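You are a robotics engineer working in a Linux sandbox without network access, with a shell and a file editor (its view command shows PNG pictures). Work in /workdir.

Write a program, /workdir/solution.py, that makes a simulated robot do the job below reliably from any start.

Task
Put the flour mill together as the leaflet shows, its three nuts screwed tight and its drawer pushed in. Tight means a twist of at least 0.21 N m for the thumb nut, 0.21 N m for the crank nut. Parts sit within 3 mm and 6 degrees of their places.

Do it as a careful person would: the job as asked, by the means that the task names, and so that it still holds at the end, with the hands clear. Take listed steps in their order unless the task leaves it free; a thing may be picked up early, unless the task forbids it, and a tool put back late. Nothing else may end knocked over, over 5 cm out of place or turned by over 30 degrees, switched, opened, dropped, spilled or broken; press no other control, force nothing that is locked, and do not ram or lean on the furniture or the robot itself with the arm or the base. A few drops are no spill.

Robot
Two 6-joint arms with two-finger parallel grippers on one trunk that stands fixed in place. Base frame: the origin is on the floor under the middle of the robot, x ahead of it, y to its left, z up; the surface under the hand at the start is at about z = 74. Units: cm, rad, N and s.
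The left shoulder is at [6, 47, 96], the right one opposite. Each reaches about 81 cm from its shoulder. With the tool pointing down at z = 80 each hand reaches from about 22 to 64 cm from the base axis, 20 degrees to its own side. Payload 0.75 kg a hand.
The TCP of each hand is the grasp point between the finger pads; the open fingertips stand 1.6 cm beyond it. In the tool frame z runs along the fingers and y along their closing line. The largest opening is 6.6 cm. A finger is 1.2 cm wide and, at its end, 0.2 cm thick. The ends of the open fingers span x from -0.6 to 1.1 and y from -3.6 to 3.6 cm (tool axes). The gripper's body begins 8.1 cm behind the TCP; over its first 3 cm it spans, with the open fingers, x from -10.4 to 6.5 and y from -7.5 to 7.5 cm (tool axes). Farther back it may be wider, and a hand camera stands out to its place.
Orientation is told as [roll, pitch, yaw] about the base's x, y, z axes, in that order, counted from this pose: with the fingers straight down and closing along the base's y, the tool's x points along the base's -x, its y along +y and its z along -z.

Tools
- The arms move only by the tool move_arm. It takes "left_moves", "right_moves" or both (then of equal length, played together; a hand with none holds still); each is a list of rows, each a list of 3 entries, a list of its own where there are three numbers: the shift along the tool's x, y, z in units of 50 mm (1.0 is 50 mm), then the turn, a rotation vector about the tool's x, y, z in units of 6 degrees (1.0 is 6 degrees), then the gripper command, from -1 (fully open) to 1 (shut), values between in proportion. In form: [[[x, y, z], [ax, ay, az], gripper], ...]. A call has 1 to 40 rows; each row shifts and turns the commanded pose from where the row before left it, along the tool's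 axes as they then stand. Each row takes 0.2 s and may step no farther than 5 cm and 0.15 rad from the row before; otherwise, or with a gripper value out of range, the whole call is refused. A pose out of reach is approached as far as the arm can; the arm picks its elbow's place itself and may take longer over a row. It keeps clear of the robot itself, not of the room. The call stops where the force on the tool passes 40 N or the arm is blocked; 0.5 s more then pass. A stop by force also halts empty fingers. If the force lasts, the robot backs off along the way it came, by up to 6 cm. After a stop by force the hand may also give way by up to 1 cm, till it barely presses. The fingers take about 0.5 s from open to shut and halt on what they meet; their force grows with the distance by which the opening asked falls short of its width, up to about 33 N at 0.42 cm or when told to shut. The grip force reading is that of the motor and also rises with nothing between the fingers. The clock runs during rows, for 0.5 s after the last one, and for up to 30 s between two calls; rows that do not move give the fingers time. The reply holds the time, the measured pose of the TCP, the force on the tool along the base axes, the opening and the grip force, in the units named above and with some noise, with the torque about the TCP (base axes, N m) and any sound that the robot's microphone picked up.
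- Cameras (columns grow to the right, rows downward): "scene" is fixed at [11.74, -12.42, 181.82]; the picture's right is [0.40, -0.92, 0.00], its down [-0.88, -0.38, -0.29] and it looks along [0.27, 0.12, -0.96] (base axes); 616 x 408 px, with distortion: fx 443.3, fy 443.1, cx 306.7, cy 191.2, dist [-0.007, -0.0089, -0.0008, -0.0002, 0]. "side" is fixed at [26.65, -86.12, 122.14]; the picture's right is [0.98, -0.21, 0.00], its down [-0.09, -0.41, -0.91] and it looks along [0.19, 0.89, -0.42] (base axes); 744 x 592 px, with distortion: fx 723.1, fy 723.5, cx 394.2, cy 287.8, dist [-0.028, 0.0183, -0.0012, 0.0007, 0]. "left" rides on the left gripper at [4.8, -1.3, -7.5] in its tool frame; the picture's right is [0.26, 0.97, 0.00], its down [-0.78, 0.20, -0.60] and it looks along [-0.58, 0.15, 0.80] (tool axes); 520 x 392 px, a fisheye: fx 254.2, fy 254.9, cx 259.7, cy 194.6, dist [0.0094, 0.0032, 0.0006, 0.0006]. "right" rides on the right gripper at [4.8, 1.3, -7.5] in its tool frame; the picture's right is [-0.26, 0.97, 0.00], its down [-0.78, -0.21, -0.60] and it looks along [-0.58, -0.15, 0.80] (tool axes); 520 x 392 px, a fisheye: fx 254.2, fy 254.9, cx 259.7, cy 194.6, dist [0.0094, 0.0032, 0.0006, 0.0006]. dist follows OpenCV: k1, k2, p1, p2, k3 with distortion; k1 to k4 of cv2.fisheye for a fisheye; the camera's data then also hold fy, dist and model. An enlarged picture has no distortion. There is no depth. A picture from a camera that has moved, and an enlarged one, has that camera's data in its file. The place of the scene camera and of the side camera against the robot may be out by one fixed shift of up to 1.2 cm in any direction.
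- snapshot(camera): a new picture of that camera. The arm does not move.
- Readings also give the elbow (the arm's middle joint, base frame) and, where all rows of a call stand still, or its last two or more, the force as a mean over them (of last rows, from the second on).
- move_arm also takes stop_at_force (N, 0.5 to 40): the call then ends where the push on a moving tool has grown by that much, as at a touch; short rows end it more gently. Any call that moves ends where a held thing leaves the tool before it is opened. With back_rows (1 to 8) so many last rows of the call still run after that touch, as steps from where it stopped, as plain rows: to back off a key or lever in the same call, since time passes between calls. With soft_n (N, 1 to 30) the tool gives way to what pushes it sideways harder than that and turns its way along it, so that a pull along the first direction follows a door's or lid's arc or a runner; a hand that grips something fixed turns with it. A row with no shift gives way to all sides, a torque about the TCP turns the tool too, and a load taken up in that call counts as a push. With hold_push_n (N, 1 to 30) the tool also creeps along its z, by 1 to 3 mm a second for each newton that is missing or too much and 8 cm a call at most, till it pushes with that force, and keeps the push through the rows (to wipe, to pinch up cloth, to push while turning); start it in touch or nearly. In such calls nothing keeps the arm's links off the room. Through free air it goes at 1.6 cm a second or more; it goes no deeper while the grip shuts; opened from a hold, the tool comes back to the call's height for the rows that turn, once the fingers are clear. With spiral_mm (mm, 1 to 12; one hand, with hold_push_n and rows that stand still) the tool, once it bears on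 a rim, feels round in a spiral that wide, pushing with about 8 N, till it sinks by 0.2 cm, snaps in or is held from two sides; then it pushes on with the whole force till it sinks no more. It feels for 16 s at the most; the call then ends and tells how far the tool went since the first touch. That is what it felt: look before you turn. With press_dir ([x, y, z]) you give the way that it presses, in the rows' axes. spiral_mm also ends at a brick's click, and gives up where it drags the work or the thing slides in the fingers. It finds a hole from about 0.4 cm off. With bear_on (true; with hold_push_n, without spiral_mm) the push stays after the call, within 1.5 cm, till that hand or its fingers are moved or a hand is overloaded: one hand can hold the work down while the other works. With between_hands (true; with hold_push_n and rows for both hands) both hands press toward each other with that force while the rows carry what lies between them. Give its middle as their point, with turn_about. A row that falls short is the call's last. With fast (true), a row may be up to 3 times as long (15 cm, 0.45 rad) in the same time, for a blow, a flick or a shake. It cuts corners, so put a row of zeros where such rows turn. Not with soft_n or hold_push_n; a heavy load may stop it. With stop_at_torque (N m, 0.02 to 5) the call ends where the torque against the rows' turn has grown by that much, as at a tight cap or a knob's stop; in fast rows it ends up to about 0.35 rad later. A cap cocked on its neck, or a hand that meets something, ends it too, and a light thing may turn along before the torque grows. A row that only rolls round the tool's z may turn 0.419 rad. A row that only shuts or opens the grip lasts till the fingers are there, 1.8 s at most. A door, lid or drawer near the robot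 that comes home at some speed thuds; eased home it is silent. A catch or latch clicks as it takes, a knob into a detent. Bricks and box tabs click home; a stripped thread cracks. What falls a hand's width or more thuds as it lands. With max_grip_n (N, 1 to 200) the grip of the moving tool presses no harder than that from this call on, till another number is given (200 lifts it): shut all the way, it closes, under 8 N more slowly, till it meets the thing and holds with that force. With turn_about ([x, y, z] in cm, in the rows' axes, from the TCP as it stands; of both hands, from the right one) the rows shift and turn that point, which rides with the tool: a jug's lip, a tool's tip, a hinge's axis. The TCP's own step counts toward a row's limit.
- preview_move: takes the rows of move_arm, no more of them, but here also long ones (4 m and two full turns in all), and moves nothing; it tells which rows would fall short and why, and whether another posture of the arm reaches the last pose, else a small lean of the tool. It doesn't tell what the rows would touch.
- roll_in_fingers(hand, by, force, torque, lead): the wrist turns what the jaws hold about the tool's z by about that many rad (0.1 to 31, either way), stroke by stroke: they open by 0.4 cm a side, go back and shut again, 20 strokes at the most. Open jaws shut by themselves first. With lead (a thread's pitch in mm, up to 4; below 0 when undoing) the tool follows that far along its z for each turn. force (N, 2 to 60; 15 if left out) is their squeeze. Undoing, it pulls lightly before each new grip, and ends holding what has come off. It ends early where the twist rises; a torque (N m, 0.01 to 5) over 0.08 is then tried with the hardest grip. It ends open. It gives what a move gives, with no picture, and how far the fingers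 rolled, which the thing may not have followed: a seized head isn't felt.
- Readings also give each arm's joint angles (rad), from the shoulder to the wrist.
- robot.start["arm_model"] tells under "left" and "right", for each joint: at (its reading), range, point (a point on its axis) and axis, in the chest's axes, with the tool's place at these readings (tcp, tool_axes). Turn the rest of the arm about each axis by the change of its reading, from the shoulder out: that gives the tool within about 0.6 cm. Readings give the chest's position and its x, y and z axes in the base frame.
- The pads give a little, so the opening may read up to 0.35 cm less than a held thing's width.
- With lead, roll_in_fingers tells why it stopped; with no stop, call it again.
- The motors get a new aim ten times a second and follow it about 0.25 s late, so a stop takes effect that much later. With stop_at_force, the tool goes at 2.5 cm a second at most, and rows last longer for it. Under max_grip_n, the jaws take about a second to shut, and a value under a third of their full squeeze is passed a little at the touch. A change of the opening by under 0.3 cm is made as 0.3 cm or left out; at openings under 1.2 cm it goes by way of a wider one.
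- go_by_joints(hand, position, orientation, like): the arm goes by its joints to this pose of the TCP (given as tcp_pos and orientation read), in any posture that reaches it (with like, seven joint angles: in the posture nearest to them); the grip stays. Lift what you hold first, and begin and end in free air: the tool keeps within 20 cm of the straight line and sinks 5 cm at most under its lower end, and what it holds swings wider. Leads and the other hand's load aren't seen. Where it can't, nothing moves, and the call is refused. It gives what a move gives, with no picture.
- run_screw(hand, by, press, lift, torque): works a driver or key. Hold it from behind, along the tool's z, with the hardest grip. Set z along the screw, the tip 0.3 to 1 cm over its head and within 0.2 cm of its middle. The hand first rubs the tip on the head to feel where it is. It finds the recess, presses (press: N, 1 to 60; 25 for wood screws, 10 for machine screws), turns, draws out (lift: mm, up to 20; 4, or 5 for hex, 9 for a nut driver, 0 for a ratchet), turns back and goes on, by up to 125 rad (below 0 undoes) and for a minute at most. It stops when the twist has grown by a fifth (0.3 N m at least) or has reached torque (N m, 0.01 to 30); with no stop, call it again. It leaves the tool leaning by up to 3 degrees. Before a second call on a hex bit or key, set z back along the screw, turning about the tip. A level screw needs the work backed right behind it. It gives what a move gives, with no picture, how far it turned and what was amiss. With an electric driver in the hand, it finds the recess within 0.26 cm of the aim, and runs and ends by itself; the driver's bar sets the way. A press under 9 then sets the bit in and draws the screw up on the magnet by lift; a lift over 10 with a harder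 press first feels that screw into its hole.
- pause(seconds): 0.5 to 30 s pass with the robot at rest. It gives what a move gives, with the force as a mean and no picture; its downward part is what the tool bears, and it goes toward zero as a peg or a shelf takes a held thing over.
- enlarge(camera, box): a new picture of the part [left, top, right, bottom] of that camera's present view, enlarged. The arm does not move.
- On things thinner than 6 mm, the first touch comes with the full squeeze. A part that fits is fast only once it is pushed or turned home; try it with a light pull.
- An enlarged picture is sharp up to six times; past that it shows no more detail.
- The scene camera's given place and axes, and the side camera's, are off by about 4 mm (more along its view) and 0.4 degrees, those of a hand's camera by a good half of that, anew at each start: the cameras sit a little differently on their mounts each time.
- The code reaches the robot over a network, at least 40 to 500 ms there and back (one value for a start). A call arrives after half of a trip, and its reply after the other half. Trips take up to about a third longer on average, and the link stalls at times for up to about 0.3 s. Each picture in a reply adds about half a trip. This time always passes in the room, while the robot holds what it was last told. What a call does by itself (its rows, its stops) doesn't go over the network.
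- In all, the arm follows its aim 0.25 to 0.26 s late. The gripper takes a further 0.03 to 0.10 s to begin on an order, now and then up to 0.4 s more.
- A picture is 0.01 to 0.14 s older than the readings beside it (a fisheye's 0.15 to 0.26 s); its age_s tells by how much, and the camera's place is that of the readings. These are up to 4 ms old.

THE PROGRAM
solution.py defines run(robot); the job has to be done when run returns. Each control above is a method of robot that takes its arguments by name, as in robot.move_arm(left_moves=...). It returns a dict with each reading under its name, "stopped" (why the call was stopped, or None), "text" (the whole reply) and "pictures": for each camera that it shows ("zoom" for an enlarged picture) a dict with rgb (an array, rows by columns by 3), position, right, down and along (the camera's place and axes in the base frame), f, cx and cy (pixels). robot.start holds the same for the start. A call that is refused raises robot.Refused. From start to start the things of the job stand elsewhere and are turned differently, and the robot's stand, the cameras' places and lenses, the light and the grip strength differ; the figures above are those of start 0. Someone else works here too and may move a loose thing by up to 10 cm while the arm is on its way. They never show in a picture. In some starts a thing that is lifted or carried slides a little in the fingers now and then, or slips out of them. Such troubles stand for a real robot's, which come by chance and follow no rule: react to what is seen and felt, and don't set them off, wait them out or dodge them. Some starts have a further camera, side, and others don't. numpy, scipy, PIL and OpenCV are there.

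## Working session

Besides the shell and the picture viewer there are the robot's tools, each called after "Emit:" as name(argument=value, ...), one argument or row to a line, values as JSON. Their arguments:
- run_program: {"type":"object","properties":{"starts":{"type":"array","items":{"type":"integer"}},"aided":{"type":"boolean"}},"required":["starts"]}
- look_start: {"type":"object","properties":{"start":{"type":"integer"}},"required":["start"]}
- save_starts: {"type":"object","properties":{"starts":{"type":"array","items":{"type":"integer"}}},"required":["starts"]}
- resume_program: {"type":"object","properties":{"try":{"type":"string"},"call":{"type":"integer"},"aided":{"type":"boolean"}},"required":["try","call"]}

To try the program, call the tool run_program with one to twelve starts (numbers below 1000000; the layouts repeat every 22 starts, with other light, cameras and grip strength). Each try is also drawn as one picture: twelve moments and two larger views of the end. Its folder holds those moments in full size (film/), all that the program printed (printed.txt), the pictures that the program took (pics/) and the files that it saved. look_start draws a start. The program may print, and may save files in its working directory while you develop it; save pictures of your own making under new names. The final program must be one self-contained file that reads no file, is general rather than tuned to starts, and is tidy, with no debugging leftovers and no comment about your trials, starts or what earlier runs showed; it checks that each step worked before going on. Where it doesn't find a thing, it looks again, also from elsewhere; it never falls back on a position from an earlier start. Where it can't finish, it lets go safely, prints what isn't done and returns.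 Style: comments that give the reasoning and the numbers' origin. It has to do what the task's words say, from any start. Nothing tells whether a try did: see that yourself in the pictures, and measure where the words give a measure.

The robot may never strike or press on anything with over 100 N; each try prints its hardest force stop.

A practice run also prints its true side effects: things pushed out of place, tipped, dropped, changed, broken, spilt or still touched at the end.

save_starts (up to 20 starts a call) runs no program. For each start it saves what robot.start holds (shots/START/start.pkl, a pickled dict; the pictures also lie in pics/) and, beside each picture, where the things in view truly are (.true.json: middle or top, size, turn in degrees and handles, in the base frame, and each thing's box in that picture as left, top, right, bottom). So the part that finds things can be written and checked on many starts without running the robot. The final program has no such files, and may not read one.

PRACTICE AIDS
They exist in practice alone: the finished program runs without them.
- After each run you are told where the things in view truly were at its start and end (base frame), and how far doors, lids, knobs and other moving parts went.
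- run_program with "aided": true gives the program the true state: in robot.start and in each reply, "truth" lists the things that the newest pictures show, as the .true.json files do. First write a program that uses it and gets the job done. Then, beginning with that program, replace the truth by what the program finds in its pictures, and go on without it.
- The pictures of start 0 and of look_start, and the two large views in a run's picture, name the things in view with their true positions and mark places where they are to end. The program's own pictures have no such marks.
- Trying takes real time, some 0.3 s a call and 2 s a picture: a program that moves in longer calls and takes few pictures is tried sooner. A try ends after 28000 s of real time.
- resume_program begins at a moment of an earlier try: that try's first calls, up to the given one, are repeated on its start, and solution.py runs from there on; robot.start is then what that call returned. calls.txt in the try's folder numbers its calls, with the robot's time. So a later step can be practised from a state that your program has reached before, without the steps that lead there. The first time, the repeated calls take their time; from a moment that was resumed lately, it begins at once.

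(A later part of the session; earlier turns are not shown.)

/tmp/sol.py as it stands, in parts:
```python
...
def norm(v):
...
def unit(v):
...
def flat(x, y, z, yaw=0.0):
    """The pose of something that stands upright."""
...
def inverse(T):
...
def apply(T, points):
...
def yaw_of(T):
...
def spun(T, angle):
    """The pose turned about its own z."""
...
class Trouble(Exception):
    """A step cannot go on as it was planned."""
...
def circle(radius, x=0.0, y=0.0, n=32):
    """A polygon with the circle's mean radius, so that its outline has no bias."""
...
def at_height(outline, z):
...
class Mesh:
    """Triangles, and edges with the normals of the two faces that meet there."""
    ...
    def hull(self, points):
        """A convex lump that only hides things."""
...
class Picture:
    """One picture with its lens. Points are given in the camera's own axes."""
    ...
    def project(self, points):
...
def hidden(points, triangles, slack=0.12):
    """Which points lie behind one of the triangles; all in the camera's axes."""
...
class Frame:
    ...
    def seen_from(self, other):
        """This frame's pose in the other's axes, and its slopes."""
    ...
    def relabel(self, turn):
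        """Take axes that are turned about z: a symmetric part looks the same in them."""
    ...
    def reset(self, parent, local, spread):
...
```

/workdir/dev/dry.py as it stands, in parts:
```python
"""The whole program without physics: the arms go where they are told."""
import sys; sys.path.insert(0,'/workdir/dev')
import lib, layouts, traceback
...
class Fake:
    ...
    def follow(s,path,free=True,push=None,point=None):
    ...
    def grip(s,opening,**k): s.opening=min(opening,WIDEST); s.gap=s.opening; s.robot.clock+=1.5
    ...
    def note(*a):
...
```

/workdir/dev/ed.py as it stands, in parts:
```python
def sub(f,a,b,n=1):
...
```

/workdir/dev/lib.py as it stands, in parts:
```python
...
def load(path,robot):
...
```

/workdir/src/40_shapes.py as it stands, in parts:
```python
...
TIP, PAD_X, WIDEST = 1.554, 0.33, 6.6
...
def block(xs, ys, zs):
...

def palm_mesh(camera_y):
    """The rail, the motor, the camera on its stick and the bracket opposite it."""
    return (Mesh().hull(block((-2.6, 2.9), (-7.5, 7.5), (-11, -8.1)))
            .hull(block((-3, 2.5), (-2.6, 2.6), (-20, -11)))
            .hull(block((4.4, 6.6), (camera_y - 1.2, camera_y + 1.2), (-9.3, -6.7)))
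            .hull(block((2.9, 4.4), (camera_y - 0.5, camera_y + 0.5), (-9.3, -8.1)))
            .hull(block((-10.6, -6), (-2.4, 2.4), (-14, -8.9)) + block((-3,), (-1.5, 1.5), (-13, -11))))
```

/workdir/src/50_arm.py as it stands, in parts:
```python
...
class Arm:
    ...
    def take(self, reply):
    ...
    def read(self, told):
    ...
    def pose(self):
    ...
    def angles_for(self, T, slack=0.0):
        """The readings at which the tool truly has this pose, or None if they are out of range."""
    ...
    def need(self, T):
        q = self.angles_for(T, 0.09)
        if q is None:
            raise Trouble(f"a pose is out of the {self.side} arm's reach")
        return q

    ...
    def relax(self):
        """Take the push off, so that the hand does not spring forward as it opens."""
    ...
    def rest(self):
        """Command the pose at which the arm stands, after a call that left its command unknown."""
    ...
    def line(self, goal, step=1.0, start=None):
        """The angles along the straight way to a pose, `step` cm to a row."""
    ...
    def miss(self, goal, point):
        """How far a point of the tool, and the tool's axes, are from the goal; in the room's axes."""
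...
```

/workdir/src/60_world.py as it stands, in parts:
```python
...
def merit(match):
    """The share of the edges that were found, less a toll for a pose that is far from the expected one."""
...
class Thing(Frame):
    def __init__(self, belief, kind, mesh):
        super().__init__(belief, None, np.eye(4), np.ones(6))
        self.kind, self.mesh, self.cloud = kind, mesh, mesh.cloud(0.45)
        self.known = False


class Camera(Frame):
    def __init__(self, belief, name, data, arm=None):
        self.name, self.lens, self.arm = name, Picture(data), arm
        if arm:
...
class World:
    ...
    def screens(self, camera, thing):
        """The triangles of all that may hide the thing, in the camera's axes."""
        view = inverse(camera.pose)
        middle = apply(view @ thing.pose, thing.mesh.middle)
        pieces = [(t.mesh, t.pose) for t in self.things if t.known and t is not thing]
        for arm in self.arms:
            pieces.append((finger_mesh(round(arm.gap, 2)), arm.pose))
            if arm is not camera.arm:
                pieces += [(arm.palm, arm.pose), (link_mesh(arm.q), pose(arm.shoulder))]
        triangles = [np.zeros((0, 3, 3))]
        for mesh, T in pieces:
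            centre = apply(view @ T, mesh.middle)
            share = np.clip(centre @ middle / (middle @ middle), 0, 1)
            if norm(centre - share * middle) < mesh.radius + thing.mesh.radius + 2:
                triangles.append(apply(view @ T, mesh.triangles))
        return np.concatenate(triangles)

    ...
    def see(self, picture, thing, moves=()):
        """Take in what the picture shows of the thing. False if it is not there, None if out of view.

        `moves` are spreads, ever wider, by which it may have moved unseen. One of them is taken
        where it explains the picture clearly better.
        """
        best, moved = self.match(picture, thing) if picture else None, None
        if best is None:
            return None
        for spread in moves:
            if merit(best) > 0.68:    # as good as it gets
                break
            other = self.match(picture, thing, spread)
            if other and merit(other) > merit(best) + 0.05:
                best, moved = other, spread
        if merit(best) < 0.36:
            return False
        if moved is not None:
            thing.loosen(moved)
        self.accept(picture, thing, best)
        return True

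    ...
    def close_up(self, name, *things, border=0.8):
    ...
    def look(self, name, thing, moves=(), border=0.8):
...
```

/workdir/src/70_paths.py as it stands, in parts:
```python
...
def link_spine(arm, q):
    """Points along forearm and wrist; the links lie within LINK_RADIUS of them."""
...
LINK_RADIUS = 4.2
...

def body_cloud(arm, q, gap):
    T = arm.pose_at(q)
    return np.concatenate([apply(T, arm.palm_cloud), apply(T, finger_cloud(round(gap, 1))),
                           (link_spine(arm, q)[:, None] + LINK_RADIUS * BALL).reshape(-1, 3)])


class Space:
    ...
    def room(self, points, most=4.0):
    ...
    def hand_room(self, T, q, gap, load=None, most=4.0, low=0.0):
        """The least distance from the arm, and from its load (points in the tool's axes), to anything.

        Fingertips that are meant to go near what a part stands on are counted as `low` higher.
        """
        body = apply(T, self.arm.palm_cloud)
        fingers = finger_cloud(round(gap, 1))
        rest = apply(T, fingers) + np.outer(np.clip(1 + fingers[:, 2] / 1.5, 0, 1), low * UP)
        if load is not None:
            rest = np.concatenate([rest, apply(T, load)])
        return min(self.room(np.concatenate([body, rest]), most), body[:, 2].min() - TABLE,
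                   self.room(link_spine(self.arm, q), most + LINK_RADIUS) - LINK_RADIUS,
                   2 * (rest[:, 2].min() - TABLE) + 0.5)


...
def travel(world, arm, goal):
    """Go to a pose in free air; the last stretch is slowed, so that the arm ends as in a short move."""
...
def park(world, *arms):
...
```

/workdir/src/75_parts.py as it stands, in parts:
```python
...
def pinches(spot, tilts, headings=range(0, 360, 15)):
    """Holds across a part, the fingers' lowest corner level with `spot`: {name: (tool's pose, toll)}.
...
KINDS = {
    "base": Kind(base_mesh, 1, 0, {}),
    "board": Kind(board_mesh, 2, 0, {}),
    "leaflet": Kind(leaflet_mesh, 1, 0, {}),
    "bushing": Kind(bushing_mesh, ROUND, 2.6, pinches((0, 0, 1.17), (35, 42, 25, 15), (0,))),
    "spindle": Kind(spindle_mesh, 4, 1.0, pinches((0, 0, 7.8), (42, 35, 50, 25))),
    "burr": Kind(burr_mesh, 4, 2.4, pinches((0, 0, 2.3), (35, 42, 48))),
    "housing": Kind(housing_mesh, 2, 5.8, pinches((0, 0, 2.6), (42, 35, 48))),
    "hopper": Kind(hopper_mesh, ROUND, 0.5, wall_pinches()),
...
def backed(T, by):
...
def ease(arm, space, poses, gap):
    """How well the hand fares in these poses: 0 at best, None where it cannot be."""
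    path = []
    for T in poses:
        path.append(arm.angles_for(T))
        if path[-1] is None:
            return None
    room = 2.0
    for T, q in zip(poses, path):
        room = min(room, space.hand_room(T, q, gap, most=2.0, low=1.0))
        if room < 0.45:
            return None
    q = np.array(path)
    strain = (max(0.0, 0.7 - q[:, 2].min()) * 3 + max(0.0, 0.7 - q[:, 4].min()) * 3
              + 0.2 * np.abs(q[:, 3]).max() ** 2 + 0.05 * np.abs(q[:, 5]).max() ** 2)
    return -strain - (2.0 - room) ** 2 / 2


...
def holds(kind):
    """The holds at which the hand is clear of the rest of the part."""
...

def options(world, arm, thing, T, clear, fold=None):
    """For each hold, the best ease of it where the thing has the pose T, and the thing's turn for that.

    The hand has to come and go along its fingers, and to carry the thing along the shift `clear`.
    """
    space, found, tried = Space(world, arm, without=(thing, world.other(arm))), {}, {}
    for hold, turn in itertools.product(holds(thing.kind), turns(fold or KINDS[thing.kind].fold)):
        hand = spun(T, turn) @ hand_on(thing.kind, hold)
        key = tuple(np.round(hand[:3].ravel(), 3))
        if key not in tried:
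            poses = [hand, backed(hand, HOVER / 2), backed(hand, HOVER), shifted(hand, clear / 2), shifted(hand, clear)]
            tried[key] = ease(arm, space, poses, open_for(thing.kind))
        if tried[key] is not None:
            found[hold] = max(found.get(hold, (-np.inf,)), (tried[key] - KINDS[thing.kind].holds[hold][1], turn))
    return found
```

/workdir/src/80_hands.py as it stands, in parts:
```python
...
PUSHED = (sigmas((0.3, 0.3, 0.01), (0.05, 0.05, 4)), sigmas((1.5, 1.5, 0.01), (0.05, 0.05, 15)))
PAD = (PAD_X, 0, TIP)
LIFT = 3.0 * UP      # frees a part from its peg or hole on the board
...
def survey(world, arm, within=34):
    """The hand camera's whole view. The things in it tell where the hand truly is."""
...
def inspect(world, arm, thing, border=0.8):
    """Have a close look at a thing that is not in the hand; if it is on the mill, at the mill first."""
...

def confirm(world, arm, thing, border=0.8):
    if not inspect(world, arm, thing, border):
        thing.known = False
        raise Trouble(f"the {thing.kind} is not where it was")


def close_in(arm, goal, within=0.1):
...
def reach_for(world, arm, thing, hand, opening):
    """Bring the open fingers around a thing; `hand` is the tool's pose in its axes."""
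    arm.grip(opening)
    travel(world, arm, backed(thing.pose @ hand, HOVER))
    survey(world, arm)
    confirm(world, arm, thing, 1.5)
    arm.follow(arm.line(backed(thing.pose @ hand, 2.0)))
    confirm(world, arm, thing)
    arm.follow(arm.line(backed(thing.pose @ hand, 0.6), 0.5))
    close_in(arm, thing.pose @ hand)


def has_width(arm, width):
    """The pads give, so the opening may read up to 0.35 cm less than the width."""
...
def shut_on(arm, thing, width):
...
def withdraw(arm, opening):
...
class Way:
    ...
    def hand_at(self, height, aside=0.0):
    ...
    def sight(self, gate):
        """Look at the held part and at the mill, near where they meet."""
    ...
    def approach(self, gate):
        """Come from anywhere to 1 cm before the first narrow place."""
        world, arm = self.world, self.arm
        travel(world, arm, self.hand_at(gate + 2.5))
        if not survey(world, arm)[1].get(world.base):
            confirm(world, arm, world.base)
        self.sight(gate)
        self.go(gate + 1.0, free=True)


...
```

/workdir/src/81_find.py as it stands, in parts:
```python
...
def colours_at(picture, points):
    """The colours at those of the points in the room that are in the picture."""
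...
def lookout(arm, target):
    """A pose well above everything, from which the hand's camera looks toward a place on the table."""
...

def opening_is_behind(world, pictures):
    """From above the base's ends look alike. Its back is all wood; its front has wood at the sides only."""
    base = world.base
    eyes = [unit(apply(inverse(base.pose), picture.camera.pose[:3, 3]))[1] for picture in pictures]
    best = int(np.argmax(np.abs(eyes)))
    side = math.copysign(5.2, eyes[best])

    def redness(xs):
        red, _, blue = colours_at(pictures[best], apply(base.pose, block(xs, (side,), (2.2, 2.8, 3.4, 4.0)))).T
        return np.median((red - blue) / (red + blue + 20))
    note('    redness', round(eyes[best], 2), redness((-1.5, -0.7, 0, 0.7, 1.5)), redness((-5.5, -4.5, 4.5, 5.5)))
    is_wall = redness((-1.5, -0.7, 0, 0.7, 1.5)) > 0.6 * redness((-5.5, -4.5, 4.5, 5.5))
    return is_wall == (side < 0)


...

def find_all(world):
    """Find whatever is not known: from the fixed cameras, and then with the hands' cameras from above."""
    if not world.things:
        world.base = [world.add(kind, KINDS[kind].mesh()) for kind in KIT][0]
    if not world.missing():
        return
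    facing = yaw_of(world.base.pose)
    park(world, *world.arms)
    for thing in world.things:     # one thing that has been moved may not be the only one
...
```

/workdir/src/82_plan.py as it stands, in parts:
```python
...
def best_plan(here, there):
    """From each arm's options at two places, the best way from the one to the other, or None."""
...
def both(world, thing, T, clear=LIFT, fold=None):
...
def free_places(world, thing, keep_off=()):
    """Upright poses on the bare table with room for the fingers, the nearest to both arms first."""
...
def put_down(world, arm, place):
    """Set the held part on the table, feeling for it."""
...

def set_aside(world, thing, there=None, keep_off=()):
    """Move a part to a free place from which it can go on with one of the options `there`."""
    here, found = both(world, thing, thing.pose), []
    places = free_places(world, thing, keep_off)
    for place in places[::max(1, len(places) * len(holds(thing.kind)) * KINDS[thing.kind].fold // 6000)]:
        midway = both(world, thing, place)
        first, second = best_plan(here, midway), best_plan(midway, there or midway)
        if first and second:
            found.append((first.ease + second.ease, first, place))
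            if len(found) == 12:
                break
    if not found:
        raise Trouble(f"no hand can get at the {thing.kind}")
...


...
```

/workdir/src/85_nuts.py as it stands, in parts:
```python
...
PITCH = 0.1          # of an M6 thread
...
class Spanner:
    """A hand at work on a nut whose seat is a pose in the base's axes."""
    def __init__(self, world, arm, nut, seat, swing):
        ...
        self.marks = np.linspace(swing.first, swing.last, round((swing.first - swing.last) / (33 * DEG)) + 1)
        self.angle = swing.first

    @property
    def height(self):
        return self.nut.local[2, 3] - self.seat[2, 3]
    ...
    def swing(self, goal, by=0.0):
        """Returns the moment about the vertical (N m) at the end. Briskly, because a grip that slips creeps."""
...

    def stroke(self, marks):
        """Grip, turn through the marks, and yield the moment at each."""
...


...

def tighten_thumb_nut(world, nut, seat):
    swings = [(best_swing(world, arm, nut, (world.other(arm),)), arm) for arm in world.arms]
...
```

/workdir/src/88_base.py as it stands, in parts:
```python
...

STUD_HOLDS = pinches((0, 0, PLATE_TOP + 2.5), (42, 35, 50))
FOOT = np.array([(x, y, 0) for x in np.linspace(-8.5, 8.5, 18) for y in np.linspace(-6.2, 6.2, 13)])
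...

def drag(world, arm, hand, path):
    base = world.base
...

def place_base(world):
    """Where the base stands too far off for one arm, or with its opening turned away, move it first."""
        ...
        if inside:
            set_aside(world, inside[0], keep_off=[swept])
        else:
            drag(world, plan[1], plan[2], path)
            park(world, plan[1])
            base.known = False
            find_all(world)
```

```bash
cd /workdir; cp -r src src_b049; cat > /tmp/e1.py <<'EOF'
import sys; sys.path.insert(0,'/workdir/dev')
from ed import sub
# 1
sub('80_hands.py','''        if not survey(world, arm)[1].get(world.base):
            confirm(world, arm, world.base)
        self.sight(gate)''','''        if survey(world, arm)[1].get(world.base) is False:
            confirm(world, arm, world.base)
        self.sight(gate)''')
sub('60_world.py','''        if merit(best) < 0.36:
            return False''','''        if merit(best) < 0.36:     # a glimpse of an edge proves nothing
            return False if best.count > 60 else None''')
sub('80_hands.py','''def confirm(world, arm, thing, border=0.8):
    if not inspect(world, arm, thing, border):
        thing.known = False''','''def confirm(world, arm, thing, border=0.8, may_hide=False):
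    seen = inspect(world, arm, thing, border)
    if seen is False or seen is None and not may_hide:
        thing.known = False''')
sub('80_hands.py','''    confirm(world, arm, thing, 1.5)
''','''    confirm(world, arm, thing, 1.5, may_hide=True)
''')
# 2
sub('70_paths.py','''        return min(self.room(np.concatenate([body, rest]), most), body[:, 2].min() - TABLE,
                   self.room(link_spine(self.arm, q), most + LINK_RADIUS) - LINK_RADIUS,
                   2 * (rest[:, 2].min() - TABLE) + 0.5)''','''        hand, spine = np.concatenate([body, rest]), link_spine(self.arm, q)
        return min(self.room(hand, most), body[:, 2].min() - TABLE, 2 * (rest[:, 2].min() - TABLE) + 0.5, off_shelf(hand),
                   min(self.room(spine, most + LINK_RADIUS), off_shelf(spine)) - LINK_RADIUS)''')
sub('70_paths.py','''def body_cloud(''','''def off_shelf(points):
    """Half a centimetre is allowed for the error of its measures."""
    return float(np.hypot(np.maximum(points[:, 0] - SHELF_X, 0), np.maximum(points[:, 2] - SHELF_Z, 0)).min()) - 0.5


def body_cloud(''')
sub('40_shapes.py','''def palm_mesh(''','''# The robot's stand has a shelf under the shoulders: its front edge and its top, measured in the cameras' pictures.
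SHELF_X, SHELF_Z = 18.3, 83.4
SHELF = Mesh().hull(block((0, SHELF_X), (-60, 60), (SHELF_Z - 3, SHELF_Z)))


def palm_mesh(''')
sub('60_world.py','''        triangles = [np.zeros((0, 3, 3))]
''','''        triangles = [apply(view, SHELF.triangles)] if camera.pose[0, 3] < SHELF_X + 2 else [np.zeros((0, 3, 3))]
''')
# 3
sub('75_parts.py','pinches((0, 0, 2.6), (42, 35, 48))','pinches((0, 0, 2.6), (42, 35, 48, 25, 12))')
sub('75_parts.py','''    strain = (max(0.0, 0.7 - q[:, 2].min()) * 3 + max(0.0, 0.7 - q[:, 4].min()) * 3
''','''    elbow = q[:, 2].min()     # at 0.4 rad it has 1.2 cm of reach to spare
    strain = (3 * max(0.0, 0.7 - elbow) + 10 * max(0.0, 0.4 - elbow) + 3 * max(0.0, 0.7 - q[:, 4].min())
''')
sub('50_arm.py','q = self.angles_for(T, 0.09)','q = self.angles_for(T, np.array([0.09, 0.09, 0.17, 0.09, 0.14, 0.09]))')
# 4
s=open('/workdir/src/81_find.py').read()
a=s.index('def opening_is_behind'); b=s.index('def find_all')
s=s[:a]+'''def faces_front(world, picture):
    """From above the base's ends look alike; but its back is all wood, and its front has wood at the sides only.

    Returns up to 1 where the near end looks as it should, down to -1 where it does not, and 0 in doubt.
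    """
    base = world.base
    seen = base.seen_from(picture.camera)[0]
    side = math.copysign(1, inverse(seen)[1, 3])
    screens = np.concatenate([world.screens(picture.camera, base), apply(seen, base.mesh.triangles)])

    def redness(xs):
        points = np.array(block(xs, (5.3 * side,), (1.7, 2.0, 2.3, 2.6, 2.9)))
        red, _, blue = colours_at(picture, apply(base.pose, points[~hidden(apply(seen, points), screens)])).T
        return np.median((red - blue) / (red + blue + 20)) if len(red) > 8 else np.nan
    middle, sides = redness((-1.2, -0.6, 0, 0.6, 1.2)), redness((-6, -5, -4, 4, 5, 6))
    note('    redness', side, middle, sides)
    return float(side * np.clip(3 * (middle / sides - 0.6), -1, 1)) if sides > 0.12 and np.isfinite(middle) else 0.0


def get_bearings(world):
    """Let each hand see the base from afar, which takes out most of its arm's error before it goes near anything."""
    base = world.base
    park(world, *world.arms)
    votes = [faces_front(world, world.close_up("scene", base)), 0.3 * base.pose[0, 1]]   # in doubt it faces the robot
    for arm in world.arms:
        park(world, world.other(arm))
        arm.grip(WIDEST)
        travel(world, arm, lookout(arm, base.pose[:3, 3]))
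        picture, seen = survey(world, arm, 48)
        if not seen.get(base):
            confirm(world, arm, base)
        votes.append(faces_front(world, picture))
    if sum(votes) < 0:
        base.relabel(math.pi)


'''+s[b:]
open('/workdir/src/81_find.py','w').write(s)
# 6 and crowding
s=open('/workdir/src/82_plan.py').read()
a=s.index('def set_aside')
s=s[:a]+'''def best_relay(world, thing, there=None, keep_off=()):
    """The best way to a free place from which the part can go on with one of the options `there`.

    Returns (the ease of the worse half, the first half's plan, the place), or None.
    """
    here, found = both(world, thing, thing.pose), []
    places = free_places(world, thing, keep_off) if any(here.values()) else []
    for place in places[::max(1, len(places) * len(holds(thing.kind)) * KINDS[thing.kind].fold // 6000)]:
        midway = both(world, thing, place)
        first, second = best_plan(here, midway), best_plan(midway, there or midway)
        if first and second:
            found.append((first.ease + second.ease, min(first.ease, second.ease), first, place))
            if len(found) == 12:
                break
    return max(found, key=lambda choice: choice[0])[1:] if found else None


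def relay(world, thing, plan, place):
    note('  aside', thing.kind, place[:2, 3], round(yaw_of(place) / DEG))
    take(world, thing, plan)
    put_down(world, plan.arm, spun(place, plan.there))


def make_room(world, thing, keep_off=()):
    """Where a neighbour keeps the hands from a part, move the neighbour."""
    middle = apply(thing.pose, thing.mesh.middle)
    around = [at_height(circle(r, *middle[:2]), TABLE) for r in range(2, 13, 2)]
    loose = [t for t in world.things if t is not thing and t.parent is None and KINDS[t.kind].holds]
    near = sorted(loose, key=lambda t: np.linalg.norm(apply(t.pose, t.cloud) - middle, axis=1).min())[:3]
    for others in [[t] for t in near] + [near[:2], near]:
        if any(options(world, arm, thing, thing.pose, LIFT, without=others) for arm in world.arms):
            for other in others:
                found = best_relay(world, other, keep_off=[*around, *keep_off])
                if found:
                    return relay(world, other, *found[1:])
    raise Trouble(f"no hand can get at the {thing.kind}")


def set_aside(world, thing, keep_off):
    found = best_relay(world, thing, keep_off=keep_off)
    relay(world, thing, *found[1:]) if found else make_room(world, thing, keep_off)


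def fetch(world, thing, goal, clear, fold=None):
    """Pick the part up in a hold that also suits its goal. Returns the arm, and the part's turn there.

    A part that lies the wrong way, or by the wrong arm, is first set down elsewhere.
    """
    there = both(world, thing, goal, clear, fold)
    if not any(there.values()):
        raise Trouble(f"no hand can reach the {thing.kind}'s place")
    for count in range(5):
        plan = best_plan(both(world, thing, thing.pose), there)
        found = None if plan and (plan.ease > -3 or count > 1) else best_relay(world, thing, there)
        if plan and (not found or found[0] < plan.ease + 1):
            take(world, thing, plan)
            return plan.arm, plan.there
        relay(world, thing, *found[1:]) if found else make_room(world, thing)
    raise Trouble(f"no hand can take the {thing.kind} to its place")
'''
open('/workdir/src/82_plan.py','w').write(s)
sub('75_parts.py','def options(world, arm, thing, T, clear, fold=None):','def options(world, arm, thing, T, clear, fold=None, without=()):')
sub('75_parts.py','without=(thing, world.other(arm))), {}, {}','without=(thing, world.other(arm), *without)), {}, {}')
sub('88_base.py','set_aside(world, inside[0], keep_off=[swept])','set_aside(world, inside[0], [swept])')
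# 7
s=open('/workdir/src/88_base.py').read()
a=s.index('def drag'); b=s.index('def place_base')
s=s[:a]+'''def lead(arm, before, after, push):
    """Take the gripped stud from one pose of the hand to the next. Returns the push (N) that this took."""
    forward = unit(apply(after, PAD) - apply(before, PAD))
    while push < 30 and has_width(arm, STUD_WIDTH):
        arm.follow(arm.line(after, 0.6), False, push * forward, PAD)
        behind = arm.miss(after, PAD)[:3] @ forward
        note('   drag', round(push), round(behind, 2), arm.gap, arm.reply[arm.side + "_ft_force"])
        push += float(np.clip(3 * behind, -3, 4))
        if behind < 0.8:
            return push
    raise Trouble("the base does not slide")


def drag(world, arm, hand, path):
    """Lead the base along, as far as the arm gets; then find it anew."""
    base = world.base
    park(world, world.other(arm))
    reach_for(world, arm, base, hand, 4.0)
    shut_on(arm, base, STUD_WIDTH)
    path, push = [base.pose @ inverse(path[0]) @ T for T in path], 4.0
    try:
        for before, after in zip(path, path[1:]):
            if arm.angles_for(after @ hand, 0.05) is None:
                break
            push = lead(arm, before @ hand, after @ hand, push)
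            base.reset(None, after, PUSHED[1])
    finally:
        arm.relax()
        withdraw(arm, 4.0)
        park(world, arm)
        base.known = False
    find_all(world)


'''+s[b:]
s=s.replace('''            drag(world, plan[1], plan[2], path)
            park(world, plan[1])
            base.known = False
            find_all(world)
''','''            drag(world, plan[1], plan[2], path)
''').replace('STUD_HOLDS = pinches','STUD_WIDTH, STUD_HOLDS = 0.65, pinches')
open('/workdir/src/88_base.py','w').write(s)
# 5
s=open('/workdir/src/85_nuts.py').read()
a=s.index('    def stroke(self'); b=s.index('def tighten_thumb_nut')
s=s[:a]+'''    def turn(self, mark):
        """With the nut gripped, go on to the mark; returns the moment there."""
        sunk = min(PITCH * (self.angle - mark) / (2 * math.pi), max(self.height, 0))
        self.nut.local = flat(*self.nut.local[:3, 3] - sunk * UP, mark)
        return self.swing(mark, -0.15)     # bearing down a little starts the thread

    def stroke(self, idle, near):
        """Grip and turn once. Near the seat, add up the signs that the nut is tight; 1 is enough.

        A moment is read to about 0.1 N m, so it takes one of 0.45, or two of 0.33, or three of 0.29.
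        From about 0.33 on, the nut's corners force the fingers apart or the nut out of them.
        """
        arm, nut = self.arm, self.nut
        close_in(arm, self.hand_at(self.angle), 0.15)
        shut_on(arm, nut, KINDS[nut.kind].width)
        for mark, bias in list(zip(self.marks[1:], idle))[0 if near else -1:]:
            try:
                moment = self.turn(mark) - bias
            except Trouble:
                if not near or arm.gap > 1.0:     # anything but the nut's slipping out
                    raise
                moment = 0.0
            forced = arm.gap - np.median(self.gaps) if near and self.gaps else 0.0
            self.gaps.append(arm.gap)
            nut.tightness += 4 * max(0.0, moment - 0.2) + 0.4 * (abs(forced) > 0.07)
            note('   stroke', 'h %.2f gap %.2f twist %.2f tight %.2f' % (self.height, arm.gap, moment, nut.tightness))
            if nut.tightness >= 1 or forced < -0.15:
                return


def screw_down(world, arm, nut, seat, swing):
    """Run the nut down and tighten it, till the fingers feel well over the 0.21 N m that are asked for."""
    spanner = Spanner(world, arm, nut, seat, swing)
    marks = spanner.marks
    arm.grip(spanner.opening)
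    travel(world, arm, backed(spanner.hand_at(marks[0]), 3.0))
    survey(world, arm)
    spanner.look()
    arm.follow(arm.line(spanner.hand_at(marks[0]), 0.6))
    # The joints' own friction shows in the moment; a stroke with open fingers tells how much of it.
    idle = [spanner.swing(mark) for mark in marks[1:]]
    note('   swing', arm.side, marks / DEG, 'idle', np.array(idle))
    turned, start = 0.0, spanner.height
    for count in itertools.count():
        spanner.swing(marks[0])
        near = spanner.height < 0.15
        if near or count % 2 == 0:
            spanner.look()
        if turned > (start - max(spanner.height, 0)) / PITCH * 2 * math.pi + 6 * math.pi:
            raise Trouble(f"the {nut.kind} turns, but does not draw tight")
        turned += marks[0] - marks[-1]
        spanner.stroke(idle, near)
        if nut.tightness >= 1:
            break
        arm.grip(spanner.opening)
    withdraw(arm, spanner.opening)
    spanner.look()
    if spanner.height > 0.25:
        nut.tightness = 0.0
        raise Trouble(f"the {nut.kind} binds above its seat")


'''+s[b:]
s=s.replace('''        self.angle = swing.first

''','''        self.angle = swing.first
        self.gaps = []

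''')
open('/workdir/src/85_nuts.py','w').write(s)
sub('60_world.py','''        self.known = False


class Camera''','''        self.known = False
        self.support = 0.0        # the share of its edges that the last picture showed
        self.tightness = 0.0      # of a nut


class Camera''')
EOF
python3 /tmp/e1.py; export OMP_NUM_THREADS=1; mkdir -p logs; (python3 dev/dry.py 1 3 5 7 9 11 13 15 17 19 21 > logs/dryA.txt 2>&1 &); (python3 dev/dry.py 10 0 2 4 6 8 12 14 16 18 20 > logs/dryB.txt 2>&1 &); sleep 240; cat logs/dryA.txt logs/dryB.txt | cut -c1-140
```

```text
=== layout 1
   lower bushing (1s)
     take bushing left (0, 35) -1.0 0 90 (3s)
   spindle (1s)
     take spindle left (45, 42) -0.62 90 90 (1s)
   cone burr (1s)
     take burr left (45, 35) -1.07 180 0 (1s)
   burr housing (1s)
     aside housing [34. 12.] 120 (12s)
     take housing right (150, 35) -1.21 0 180 (0s)
     take housing left (90, 42) -1.75 0 0 (3s)
   first spacer (1s)
     take spacer left (0, 42) -1.23 195 75 (3s)
   second spacer (1s)
     take spacer left (0, 42) -0.89 345 90 (1s)
   hopper (1s)
     take hopper right (90, 0) -0.48 75 120 (2s)
   bridge (1s)
     take bridge left (0, 35) -0.58 180 0 (0s)
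   upper bushing (1s)
     take bushing left (0, 35) -0.66 195 60 (2s)
   first thumb nut (1s)
     take thumb nut left (0, 35) -0.62 300 75 (4s)
      swing left [ 97.  64.  30.  -4. -37.] idle [0. 0. 0. 0.] (2s)
   second thumb nut (0s)
     take thumb nut right (0, 25) -1.34 345 135 (1s)
      swing right [195. 157. 120.  82.] idle [0. 0. 0.] (1s)
   crank (0s)
     aside crank [36. -7.] 120 (2s)
     take crank right (0, 30) -1.35 0 0 (0s)
     take crank right (0, 42) -1.68 0 90 (1s)
   crank nut (1s)
     take crank nut left (22.5, 35) -0.39 315 15 (1s)
      crank left 136 50 (14s)
      crank right 50 0 (1s)
      swing left [ 68.  32.  -2. -37.] idle [0. 0. 0.] (1s)
   drawer (0s)
     take drawer right (90, 35) -1.8 0 0 (0s)
The mill is put together.
clock 1110.0999999999979
=== layout 3
   lower bushing (1s)
     take bushing left (0, 35) -1.02 0 90 (2s)
   spindle (1s)
     take spindle left (45, 42) -0.64 90 90 (1s)
   cone burr (2s)
     take burr left (45, 35) -1.19 90 0 (1s)
   burr housing (1s)
     aside housing [31. -9.] 150 (23s)
     take housing right (165, 42) -0.79 0 180 (0s)
     take housing left (90, 42) -1.68 180 0 (2s)
   first spacer (1s)
     take spacer left (0, 42) -0.85 195 90 (2s)
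   second spacer (1s)
     take spacer left (0, 42) -0.91 345 345 (1s)
   hopper (1s)
     take hopper left (90, 0) -0.25 30 105 (1s)
   bridge (1s)
     take bridge left (0, 35) -0.6 180 0 (0s)
   upper bushing (2s)
     take bushing left (0, 35) -0.69 195 15 (1s)
   first thumb nut (1s)
     take thumb nut left (0, 35) -0.51 315 15 (4s)
      swing left [ 90.  56.  22. -11. -45.] idle [0. 0. 0. 0.] (1s)
   second thumb nut (0s)
     take thumb nut right (0, 35) -0.27 195 135 (1s)
      swing right [195. 160. 125.  90.] idle [0. 0. 0.] (1s)
   crank (0s)
     aside crank [30. -1.] -30 (1s)
     take crank right (0, 12) -1.57 0 0 (0s)
     take crank left (0, 22) -0.88 0 0 (1s)
   crank nut (1s)
     take crank nut left (22.5, 35) -0.39 315 30 (0s)
      crank left 50 0 (14s)
      swing left [ 68.  38.   8. -22. -52.] idle [0. 0. 0. 0.] (1s)
   drawer (0s)
     aside drawer [31. -3.] -120 (3s)
     take drawer right (270, 35) -0.78 0 0 (0s)
     take drawer right (90, 35) -2.42 0 0 (1s)
The mill is put together.
clock 1118.699999999998
=== layout 5
   base move 5.5 3.1 -5.6 [47. -6.] -90 ['thumb nut'] right (1s)
     aside thumb nut [ 46. -39.] 0 (5s)
     take thumb nut right (0, 35) -1.64 285 120 (0s)
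   base move 5.5 3.8 -5.6 [47. -6.] -90 [] right (3s)
   lower bushing (3s)
     take bushing left (0, 42) -1.98 150 75 (3s)
   spindle (1s)
     take spindle left (30, 42) -0.88 90 0 (1s)
   cone burr (1s)
     take burr right (45, 35) -1.43 90 0 (1s)
   burr housing (2s)
     aside housing [ 31. -18.] 90 (17s)
     take housing right (0, 42) -0.77 180 180 (0s)
     take housing right (90, 42) -1.76 180 0 (1s)
   first spacer (1s)
     aside spacer [ 34. -12.] 0 (11s)
     take spacer left (0, 42) -0.54 150 330 (0s)
     take spacer right (0, 42) -0.91 330 90 (1s)
   second spacer (0s)
     take spacer left (0, 42) -0.78 165 75 (1s)
   hopper (0s)
     take hopper right (-90, 0) -0.31 60 75 (1s)
   bridge (1s)
     aside bridge [ 34. -12.] 120 (3s)
     take bridge left (0, 25) -0.7 180 180 (0s)
     take bridge right (0, 35) -0.51 0 180 (1s)
   upper bushing (3s)
     take bushing left (0, 42) -1.23 165 30 (2s)
   first thumb nut (1s)
     take thumb nut left (0, 35) -0.27 315 45 (3s)
      swing left [90. 58. 25. -7.] idle [0. 0. 0.] (1s)
   second thumb nut (0s)
     take thumb nut right (0, 35) -0.45 0 105 (1s)
      swing right [217. 184. 150. 116.  82.] idle [0. 0. 0. 0.] (1s)
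   crank (0s)
     take crank right (0, 30) -0.45 0 90 (0s)
   crank nut (2s)
     take crank nut right (22.5, 35) -0.18 270 105 (0s)
      crank right 131 180 (13s)
      swing right [180. 150. 120.  90.  60.] idle [0. 0. 0. 0.] (1s)
   drawer (0s)
     take drawer right (90, 35) -2.5 0 0 (0s)
=== layout 10
   base move 67.1 19.4 5.6 [44. -6.] 123 [] right (1s)
   base move 46.0 24.1 -5.6 [47. -2.] 168 [] right (1s)
   lower bushing (1s)
     take bushing left (0, 35) -1.15 150 90 (3s)
   spindle (1s)
     take spindle left (30, 35) -0.83 0 180 (1s)
   cone burr (1s)
     take burr left (45, 48) -1.75 90 270 (1s)
   burr housing (1s)
     take housing right (90, 42) -2.11 0 180 (1s)
   first spacer (1s)
     take spacer left (0, 42) -0.79 0 180 (2s)
   second spacer (0s)
     aside spacer [ 34. -15.] 0 (27s)
     take spacer left (0, 42) -0.67 0 330 (0s)
     take spacer right (0, 42) -0.88 330 270 (3s)
   hopper (1s)
     take hopper right (90, 0) -0.23 210 285 (1s)
   bridge (1s)
     take bridge left (0, 35) -1.11 180 180 (0s)
   upper bushing (1s)
     take bushing left (0, 35) -0.55 165 150 (1s)
   first thumb nut (1s)
     take thumb nut right (0, 35) -0.58 180 270 (2s)
      swing right [270. 232. 195.] idle [0. 0.] (1s)
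   second thumb nut (0s)
     take thumb nut right (0, 35) -0.47 30 225 (1s)
      swing left [202. 171. 139. 107.  75.] idle [0. 0. 0. 0.] (2s)
   crank (0s)
     take crank right (0, 30) -0.43 0 90 (0s)
   crank nut (1s)
     take crank nut left (22.5, 35) -0.29 135 120 (1s)
      crank left -124 -22 (11s)
      crank right -22 0 (1s)
      swing right [278. 244. 210.] idle [0. 0.] (1s)
Stopped: no clear way for the right arm. Not done: crank nut, drawer.
clock 1133.2999999999956
=== layout 0
   lower bushing (1s)
     take bushing left (0, 35) -0.96 150 90 (2s)
   spindle (1s)
     take spindle left (45, 42) -0.55 90 90 (1s)
   cone burr (2s)
     take burr left (30, 42) -1.71 90 0 (1s)
   burr housing (1s)
     take housing left (90, 42) -2.11 180 0 (1s)
   first spacer (1s)
     take spacer left (0, 50) -2.74 165 75 (1s)
   second spacer (1s)
     take spacer left (0, 42) -0.84 345 90 (1s)
   hopper (1s)
     take hopper right (-90, 0) -0.21 90 90 (1s)
   bridge (1s)
     take bridge left (0, 35) -1.22 180 0 (0s)
   upper bushing (1s)
     take bushing left (0, 35) -0.61 180 45 (1s)
   first thumb nut (1s)
     take thumb nut left (0, 35) -0.36 345 60 (3s)
      swing left [105.  73.  41.   9. -22.] idle [0. 0. 0. 0.] (1s)
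   second thumb nut (0s)
     take thumb nut right (0, 25) -0.84 0 135 (2s)
      swing right [210. 176. 142. 109.  75.] idle [0. 0. 0. 0.] (1s)
   crank (0s)
     take crank right (0, 30) -0.47 0 90 (0s)
   crank nut (1s)
     take crank nut left (22.5, 35) -0.35 315 15 (1s)
      crank right 136 57 (14s)
      crank right 57 0 (1s)
      swing left [ 68.  35.   3. -30.] idle [0. 0. 0.] (1s)
   drawer (0s)
     take drawer right (90, 35) -2.08 0 0 (0s)
The mill is put together.
clock 1041.3999999999983
=== layout 2
   lower bushing (1s)
     take bushing left (0, 42) -2.2 150 75 (3s)
   spindle (1s)
     take spindle left (30, 42) -1.27 0 0 (1s)
   cone burr (1s)
     aside burr [31. -3.] 0 (8s)
     take burr left (45, 35) -0.52 90 180 (0s)
     take burr right (45, 35) -1.17 90 0 (2s)
   burr housing (0s)
     take housing right (90, 42) -2.23 180 0 (1s)
   first spacer (1s)
     aside spacer [37.  9.] 0 (10s)
     take spacer left (0, 42) -0.6 135 210 (0s)
     take spacer right (0, 42) -0.81 165 210 (1s)
   second spacer (1s)
     take spacer left (0, 42) -0.9 150 75 (1s)
   hopper (0s)
     take hopper right (-90, 0) -0.19 195 75 (1s)
   bridge (1s)
     aside bridge [34.  6.] 60 (11s)
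     take bridge left (0, 35) -0.69 180 180 (0s)
     take bridge right (0, 25) -0.9 180 180 (2s)
   upper bushing (1s)
     take bushing left (0, 42) -1.31 150 30 (1s)
   first thumb nut (0s)
     take thumb nut left (0, 35) -0.26 105 45 (2s)
      swing left [ 90.  55.  20. -15.] idle [0. 0. 0.] (2s)
   second thumb nut (0s)
     aside thumb nut [37.  6.] 0 (11s)
     take thumb nut left (0, 35) -1.72 0 45 (0s)
     take thumb nut right (0, 35) -0.34 330 165 (2s)
      swing right [217. 184. 150. 116.  82.] idle [0. 0. 0. 0.] (2s)
   crank (0s)
     take crank right (0, 22) -2.11 0 90 (0s)
   crank nut (2s)
     take crank nut left (22.5, 42) -0.92 135 15 (1s)
      crank right 130 180 (14s)
      swing right [188. 156. 124.  92.  60.] idle [0. 0. 0. 0.] (1s)
   drawer (0s)
     aside drawer [ 31. -12.] -150 (3s)
     take drawer right (270, 35) -0.83 0 0 (0s)
     take drawer right (90, 35) -1.75 0 0 (1s)
      crank right 180 338 (3s)
      crank right -22 0 (1s)
The mill is put together.
clock 1249.299999999997
=== layout 4
   base move 2.9 1.3 5.6 [51.  5.] -93 [] left (1s)
   lower bushing (1s)
     take bushing left (0, 35) -0.96 0 90 (3s)
   spindle (1s)
     take spindle left (45, 42) -0.58 90 90 (1s)
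   cone burr (2s)
     take burr left (30, 35) -1.24 180 0 (1s)
   burr housing (1s)
     take housing left (90, 42) -2.14 0 0 (1s)
   first spacer (1s)
     take spacer left (0, 42) -1.23 180 75 (2s)
   second spacer (1s)
     take spacer left (0, 42) -0.85 195 90 (1s)
   hopper (1s)
     take hopper right (-90, 0) -0.73 315 135 (1s)
   bridge (1s)
     take bridge left (0, 35) -1.03 180 0 (0s)
   upper bushing (1s)
     take bushing left (0, 35) -0.65 330 60 (1s)
```

```bash
cd /workdir; sleep 560; for f in logs/dryA.txt logs/dryB.txt; do grep -E '===|base move|aside|Stopped|put together|Error|Traceback| -[2-9]\.[0-9]* ' $f | cut -c1-110 | sed 's/^ *//' | tr '\n' ';' | sed 's/===/\n/g'; done
```

```text
 layout 1;aside housing [34. 12.] 120 (12s);swing left [ 97.  64.  30.  -4. -37.] idle [0. 0. 0. 0.] (2s);aside crank [36. -7.] 120 (2s);swing left [ 68.  32.  -2. -37.] idle [0. 0. 0.] (1s);The mill is put together.;
 layout 3;aside housing [31. -9.] 150 (23s);aside crank [30. -1.] -30 (1s);aside drawer [31. -3.] -120 (3s);take drawer right (90, 35) -2.42 0 0 (1s);The mill is put together.;
 layout 5;base move 5.5 3.1 -5.6 [47. -6.] -90 ['thumb nut'] right (1s);aside thumb nut [ 46. -39.] 0 (5s);base move 5.5 3.8 -5.6 [47. -6.] -90 [] right (3s);aside housing [ 31. -18.] 90 (17s);aside spacer [ 34. -12.] 0 (11s);aside bridge [ 34. -12.] 120 (3s);take drawer right (90, 35) -2.5 0 0 (0s);The mill is put together.;
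 layout 7;aside drawer [ 40. -30.] 0 (12s);aside housing [ 31. -18.] 30 (15s);take housing left (90, 42) -2.73 0 0 (1s);Stopped: no hand can get at the crank. Not done: crank, crank nut, drawer.;
 layout 9;take burr left (30, 48) -2.66 90 0 (1s);aside housing [31.  0.] 30 (27s);aside spacer [37.  6.] 0 (10s);take bridge left (0, 42) -2.2 180 0 (0s);aside drawer [31.  3.] -60 (6s);take drawer right (90, 12) -2.08 0 0 (0s);The mill is put together.;
 layout 11;base move 11.0 8.4 -5.6 [51. -4.] -90 ['thumb nut'] right (1s);aside thumb nut [37.  0.] 0 (6s);base move 11.0 9.1 -5.6 [51. -4.] -90 [] right (1s);take burr left (30, 48) -2.86 90 0 (0s);aside housing [ 37. -33.] 60 (10s);aside spacer [ 40. -12.] 0 (22s);aside bushing [ 40. -12.] 0 (28s);aside crank nut [ 46. -18.] 30 (9s);aside thumb nut [40.  0.] 0 (14s);aside thumb nut [40.  0.] 0 (13s);aside thumb nut [40.  0.] 0 (13s);Stopped: no hand can take the bridge to its place. Not done: bridge, upper bushing, first thumb nut, second th;
 layout 13;aside housing [ 34. -18.] 60 (19s);aside spacer [34. -9.] 0 (13s);aside crank [33. -7.] 120 (2s);The mill is put together.;
 layout 15;take burr left (30, 42) -2.03 90 0 (1s);aside crank [ 53. -35.] -60 (16s);take crank right (0, 12) -2.63 0 0 (0s);aside housing [43. 15.] 90 (23s);take housing right (150, 42) -2.98 180 180 (0s);take housing left (90, 48) -3.08 0 0 (1s);aside spacer [40. 12.] 0 (7s);Stopped: no hand can reach the bridge's place. Not done: bridge, upper bushing, first thumb nut, second thumb ;
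 layout 17;aside spacer [ 34. -12.] 0 (10s);The mill is put together.;
 layout 19;base move 7.7 3.9 -5.6 [51.  5.] -2 ['hopper', 'crank'] left (1s);aside hopper [ 52. -21.] 0 (3s);base move 7.7 4.6 -5.6 [51.  5.] -2 ['crank'] left (1s);aside crank [50. -6.] 0 (1s);base move 7.7 5.3 -5.6 [51.  5.] -2 [] left (1s);aside thumb nut [37.  6.] 0 (15s);Stopped: no hand can get at the housing. Not done: burr housing, first spacer, second spacer, hopper, bridge, ;
 layout 21;take bushing left (0, 42) -2.62 345 75 (3s);aside burr [43.  6.] 60 (8s);aside spacer [40.  9.] 0 (9s);aside bridge [31. -6.] 120 (1s);
 layout 10;base move 67.1 19.4 5.6 [44. -6.] 123 [] right (1s);base move 46.0 24.1 -5.6 [47. -2.] 168 [] right (1s);take housing right (90, 42) -2.11 0 180 (1s);aside spacer [ 34. -15.] 0 (27s);Stopped: no clear way for the right arm. Not done: crank nut, drawer.;
 layout 0;take housing left (90, 42) -2.11 180 0 (1s);take spacer left (0, 50) -2.74 165 75 (1s);take drawer right (90, 35) -2.08 0 0 (0s);The mill is put together.;
 layout 2;take bushing left (0, 42) -2.2 150 75 (3s);aside burr [31. -3.] 0 (8s);take housing right (90, 42) -2.23 180 0 (1s);aside spacer [37.  9.] 0 (10s);aside bridge [34.  6.] 60 (11s);aside thumb nut [37.  6.] 0 (11s);take crank right (0, 22) -2.11 0 90 (0s);aside drawer [ 31. -12.] -150 (3s);The mill is put together.;
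 layout 4;base move 2.9 1.3 5.6 [51.  5.] -93 [] left (1s);take housing left (90, 42) -2.14 0 0 (1s);Stopped: no hand can get at the crank. Not done: crank, crank nut, drawer.;
 layout 6;take housing right (90, 42) -2.13 0 0 (1s);aside spacer [ 34. -12.] 0 (10s);aside bridge [ 31. -15.] 90 (4s);Stopped: no hand can get at the crank. Not done: crank, crank nut, drawer.;
 layout 8;take housing right (90, 42) -2.15 180 0 (1s);swing left [ 97.  64.  30.  -4. -37.] idle [0. 0. 0. 0.] (1s);swing left [ 68.  32.  -2. -37.] idle [0. 0. 0.] (1s);The mill is put together.;
 layout 12;take burr left (30, 48) -2.19 0 0 (1s);aside housing [ 43. -12.] 60 (15s);take housing left (90, 48) -2.88 180 0 (2s);aside spacer [ 40. -12.] 0 (8s);Stopped: no hand can reach the bridge's place. Not done: bridge, upper bushing, first thumb nut, second thumb ;
 layout 14;take burr left (30, 42) -2.02 90 0 (1s);aside housing [ 31. -36.] 60 (12s);aside spacer [37. 12.] 0 (11s);aside crank [32.  5.] 60 (2s);take crank right (0, 12) -2.7 0 0 (0s);Stopped: no hand can reach the drawer's place. Not done: drawer.;
 layout 16;base move 15.0 11.2 5.6 [ 45. -11.] -162 ['thumb nut', 'thumb nut'] right (1s);aside thumb nut [40.  9.] 0 (6s);base move 15.0 11.9 5.6 [ 45. -11.] -162 ['thumb nut'] right (1s);aside thumb nut [43.  3.] 0 (5s);base move 15.0 12.6 5.6 [ 45. -11.] -162 [] right (1s);Stopped: a pose is out of the right arm's reach. Not done: lower bushing, spindle, cone burr, burr housing, fi;
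 layout 18;aside housing [ 31. -27.] 90 (13s);aside spacer [37. -3.] 0 (11s);aside drawer [ 34. -12.] 30 (2s);take drawer right (90, 12) -2.07 0 0 (0s);The mill is put together.;
 layout 20;aside crank [39. -7.] -30 (21s);aside crank [39. -7.] -30 (26s);aside crank [39. -7.] -30 (25s);aside crank [39. -7.] -30 (25s);aside crank [39. -7.] -30 (24s);Stopped: no hand can take the housing to its place. Not done: burr housing, first spacer, second spacer, hoppe;
```

```bash
cd /workdir; export OMP_NUM_THREADS=1; python3 dev/layouts.py; python3 - <<'EOF'
import sys; sys.path.insert(0,'/workdir/dev')
from lib import *
ims=[]
for s in (14,7):
  st=pickle.load(open(f'shots/{s}/start.pkl','rb'))
  row=[]
  for cam in ('scene','side'):
    P=Picture(st['pictures'][cam]); im=P.rgb.copy()
    pts=np.concatenate([np.linspace((18.3,-60,83.4),(18.3,60,83.4),60),np.linspace((25,-60,74),(25,60,74),30)])
    px=P.project(apply(inverse(P.told),pts))
    for x,y in px: cv2.circle(im,(int(x),int(y)),1,(255,0,0),-1)
    row.append(cv2.resize(im,None,fx=560/im.shape[0],fy=560/im.shape[0]))
  ims.append(np.hstack(row))
cv2.imwrite('pics/m.png',np.vstack(ims)[...,::-1])
EOF
```

```text
0 bas(46,-2,-92) boa(45,30) hou(29,-10,-30) hop(39,-24) cra(48,-26,87) dra(38,-36,87) thu(34,11) thu(30,1) side
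1 bas(47,3,-89) boa(41,32) hou(31,-22,-43) hop(31,-8) cra(44,-22,71) dra(44,-38,-135) thu(50,-11) thu(31,4) side
2 bas(45,-8,-90) boa(53,21) hou(45,-50,-67) hop(41,-33) cra(32,-14,-1) dra(32,-53,-14) thu(33,-8) thu(60,3) side
3 bas(46,8,-90) boa(45,40) hou(30,-12,111) hop(44,-12) cra(49,-27,113) dra(33,-29,43) thu(27,7) thu(34,1) side
4 bas(51,9,-93) boa(45,38) hou(38,6,-101) hop(51,-16) cra(40,-39,50) dra(37,-22,23) thu(39,-9) thu(45,21) side
5 bas(47,-11,-90) boa(41,18) hou(32,-14,118) hop(47,-29) cra(36,-31,-74) dra(41,-56,-149) thu(35,-1) thu(43,0) side
6 bas(46,-6,-90) hou(34,-15,-93) hop(45,-26) cra(46,-40,43) dra(33,-39,108) thu(32,-2) thu(35,-26) side
7 bas(47,8,-89) boa(44,33) hou(29,-12,-95) hop(40,-7) cra(33,-37,151) dra(39,-24,-168) thu(30,6) thu(34,13) side
8 bas(45,0,-88) boa(40,29) hou(32,-17,-93) hop(47,-18) cra(40,-31,-83) dra(31,-36,165) thu(55,12) thu(33,-2) side
9 bas(46,-5,-90) boa(37,25) hou(31,-3,135) hop(46,-29) cra(33,-29,131) dra(37,-50,-98) thu(50,-18) thu(52,8) side
10 bas(47,-4,93) hou(40,-41,178) hop(48,-23) cra(54,-49,89) dra(39,-58,-13) thu(36,-9) thu(35,-28) side
11 bas(51,-12,-90) boa(47,18) hou(37,-38,-62) hop(52,-32) cra(37,-19,137) dra(50,-49,-151) thu(46,0) thu(36,-7) side
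12 bas(56,3,-90) hou(42,-22,-69) hop(56,-23) cra(41,-1,179) dra(50,-40,30) thu(41,14) thu(39,3) side
13 bas(46,-2,-90) boa(38,30) hou(32,-12,117) hop(47,-19) cra(47,-45,-136) dra(35,-36,-162) thu(34,13) thu(51,10) side
14 bas(44,-4,-90) hou(30,-24,94) hop(41,-22) cra(32,-51,114) dra(44,-50,-175) thu(33,-9) thu(32,6) side
15 bas(54,1,-90) hou(46,-19,93) hop(56,-21) cra(60,-34,-92) dra(45,-44,-29) thu(40,4) thu(41,-3) side
16 bas(50,-14,-87) hou(38,-28,5) hop(52,-33) cra(55,-50,89) dra(39,-50,33) thu(38,-12) thu(39,-7) side
17 bas(47,-1,-87) boa(52,28) hou(37,-27,15) hop(31,3) cra(50,-44,-88) dra(37,-47,114) thu(31,-17) thu(59,4) side
18 bas(46,-2,-89) boa(48,24) hou(31,-25,119) hop(45,-21) cra(51,-39,-97) dra(39,-40,-86) thu(32,-14) thu(36,-7) side
19 bas(57,10,-92) boa(60,37) hou(42,-18,100) hop(54,-6) cra(42,7,28) dra(45,-35,-15) thu(41,-4) thu(42,17) side
20 bas(54,2,-90) boa(50,29) hou(43,-27,-120) hop(57,-26) cra(41,-12,157) dra(52,-48,171) thu(41,-1) thu(40,10) side
21 bas(46,-8,-90) boa(44,28) hou(34,-26,34) hop(31,-8) cra(46,-46,116) dra(33,-41,158) thu(36,5) thu(54,3) side
```

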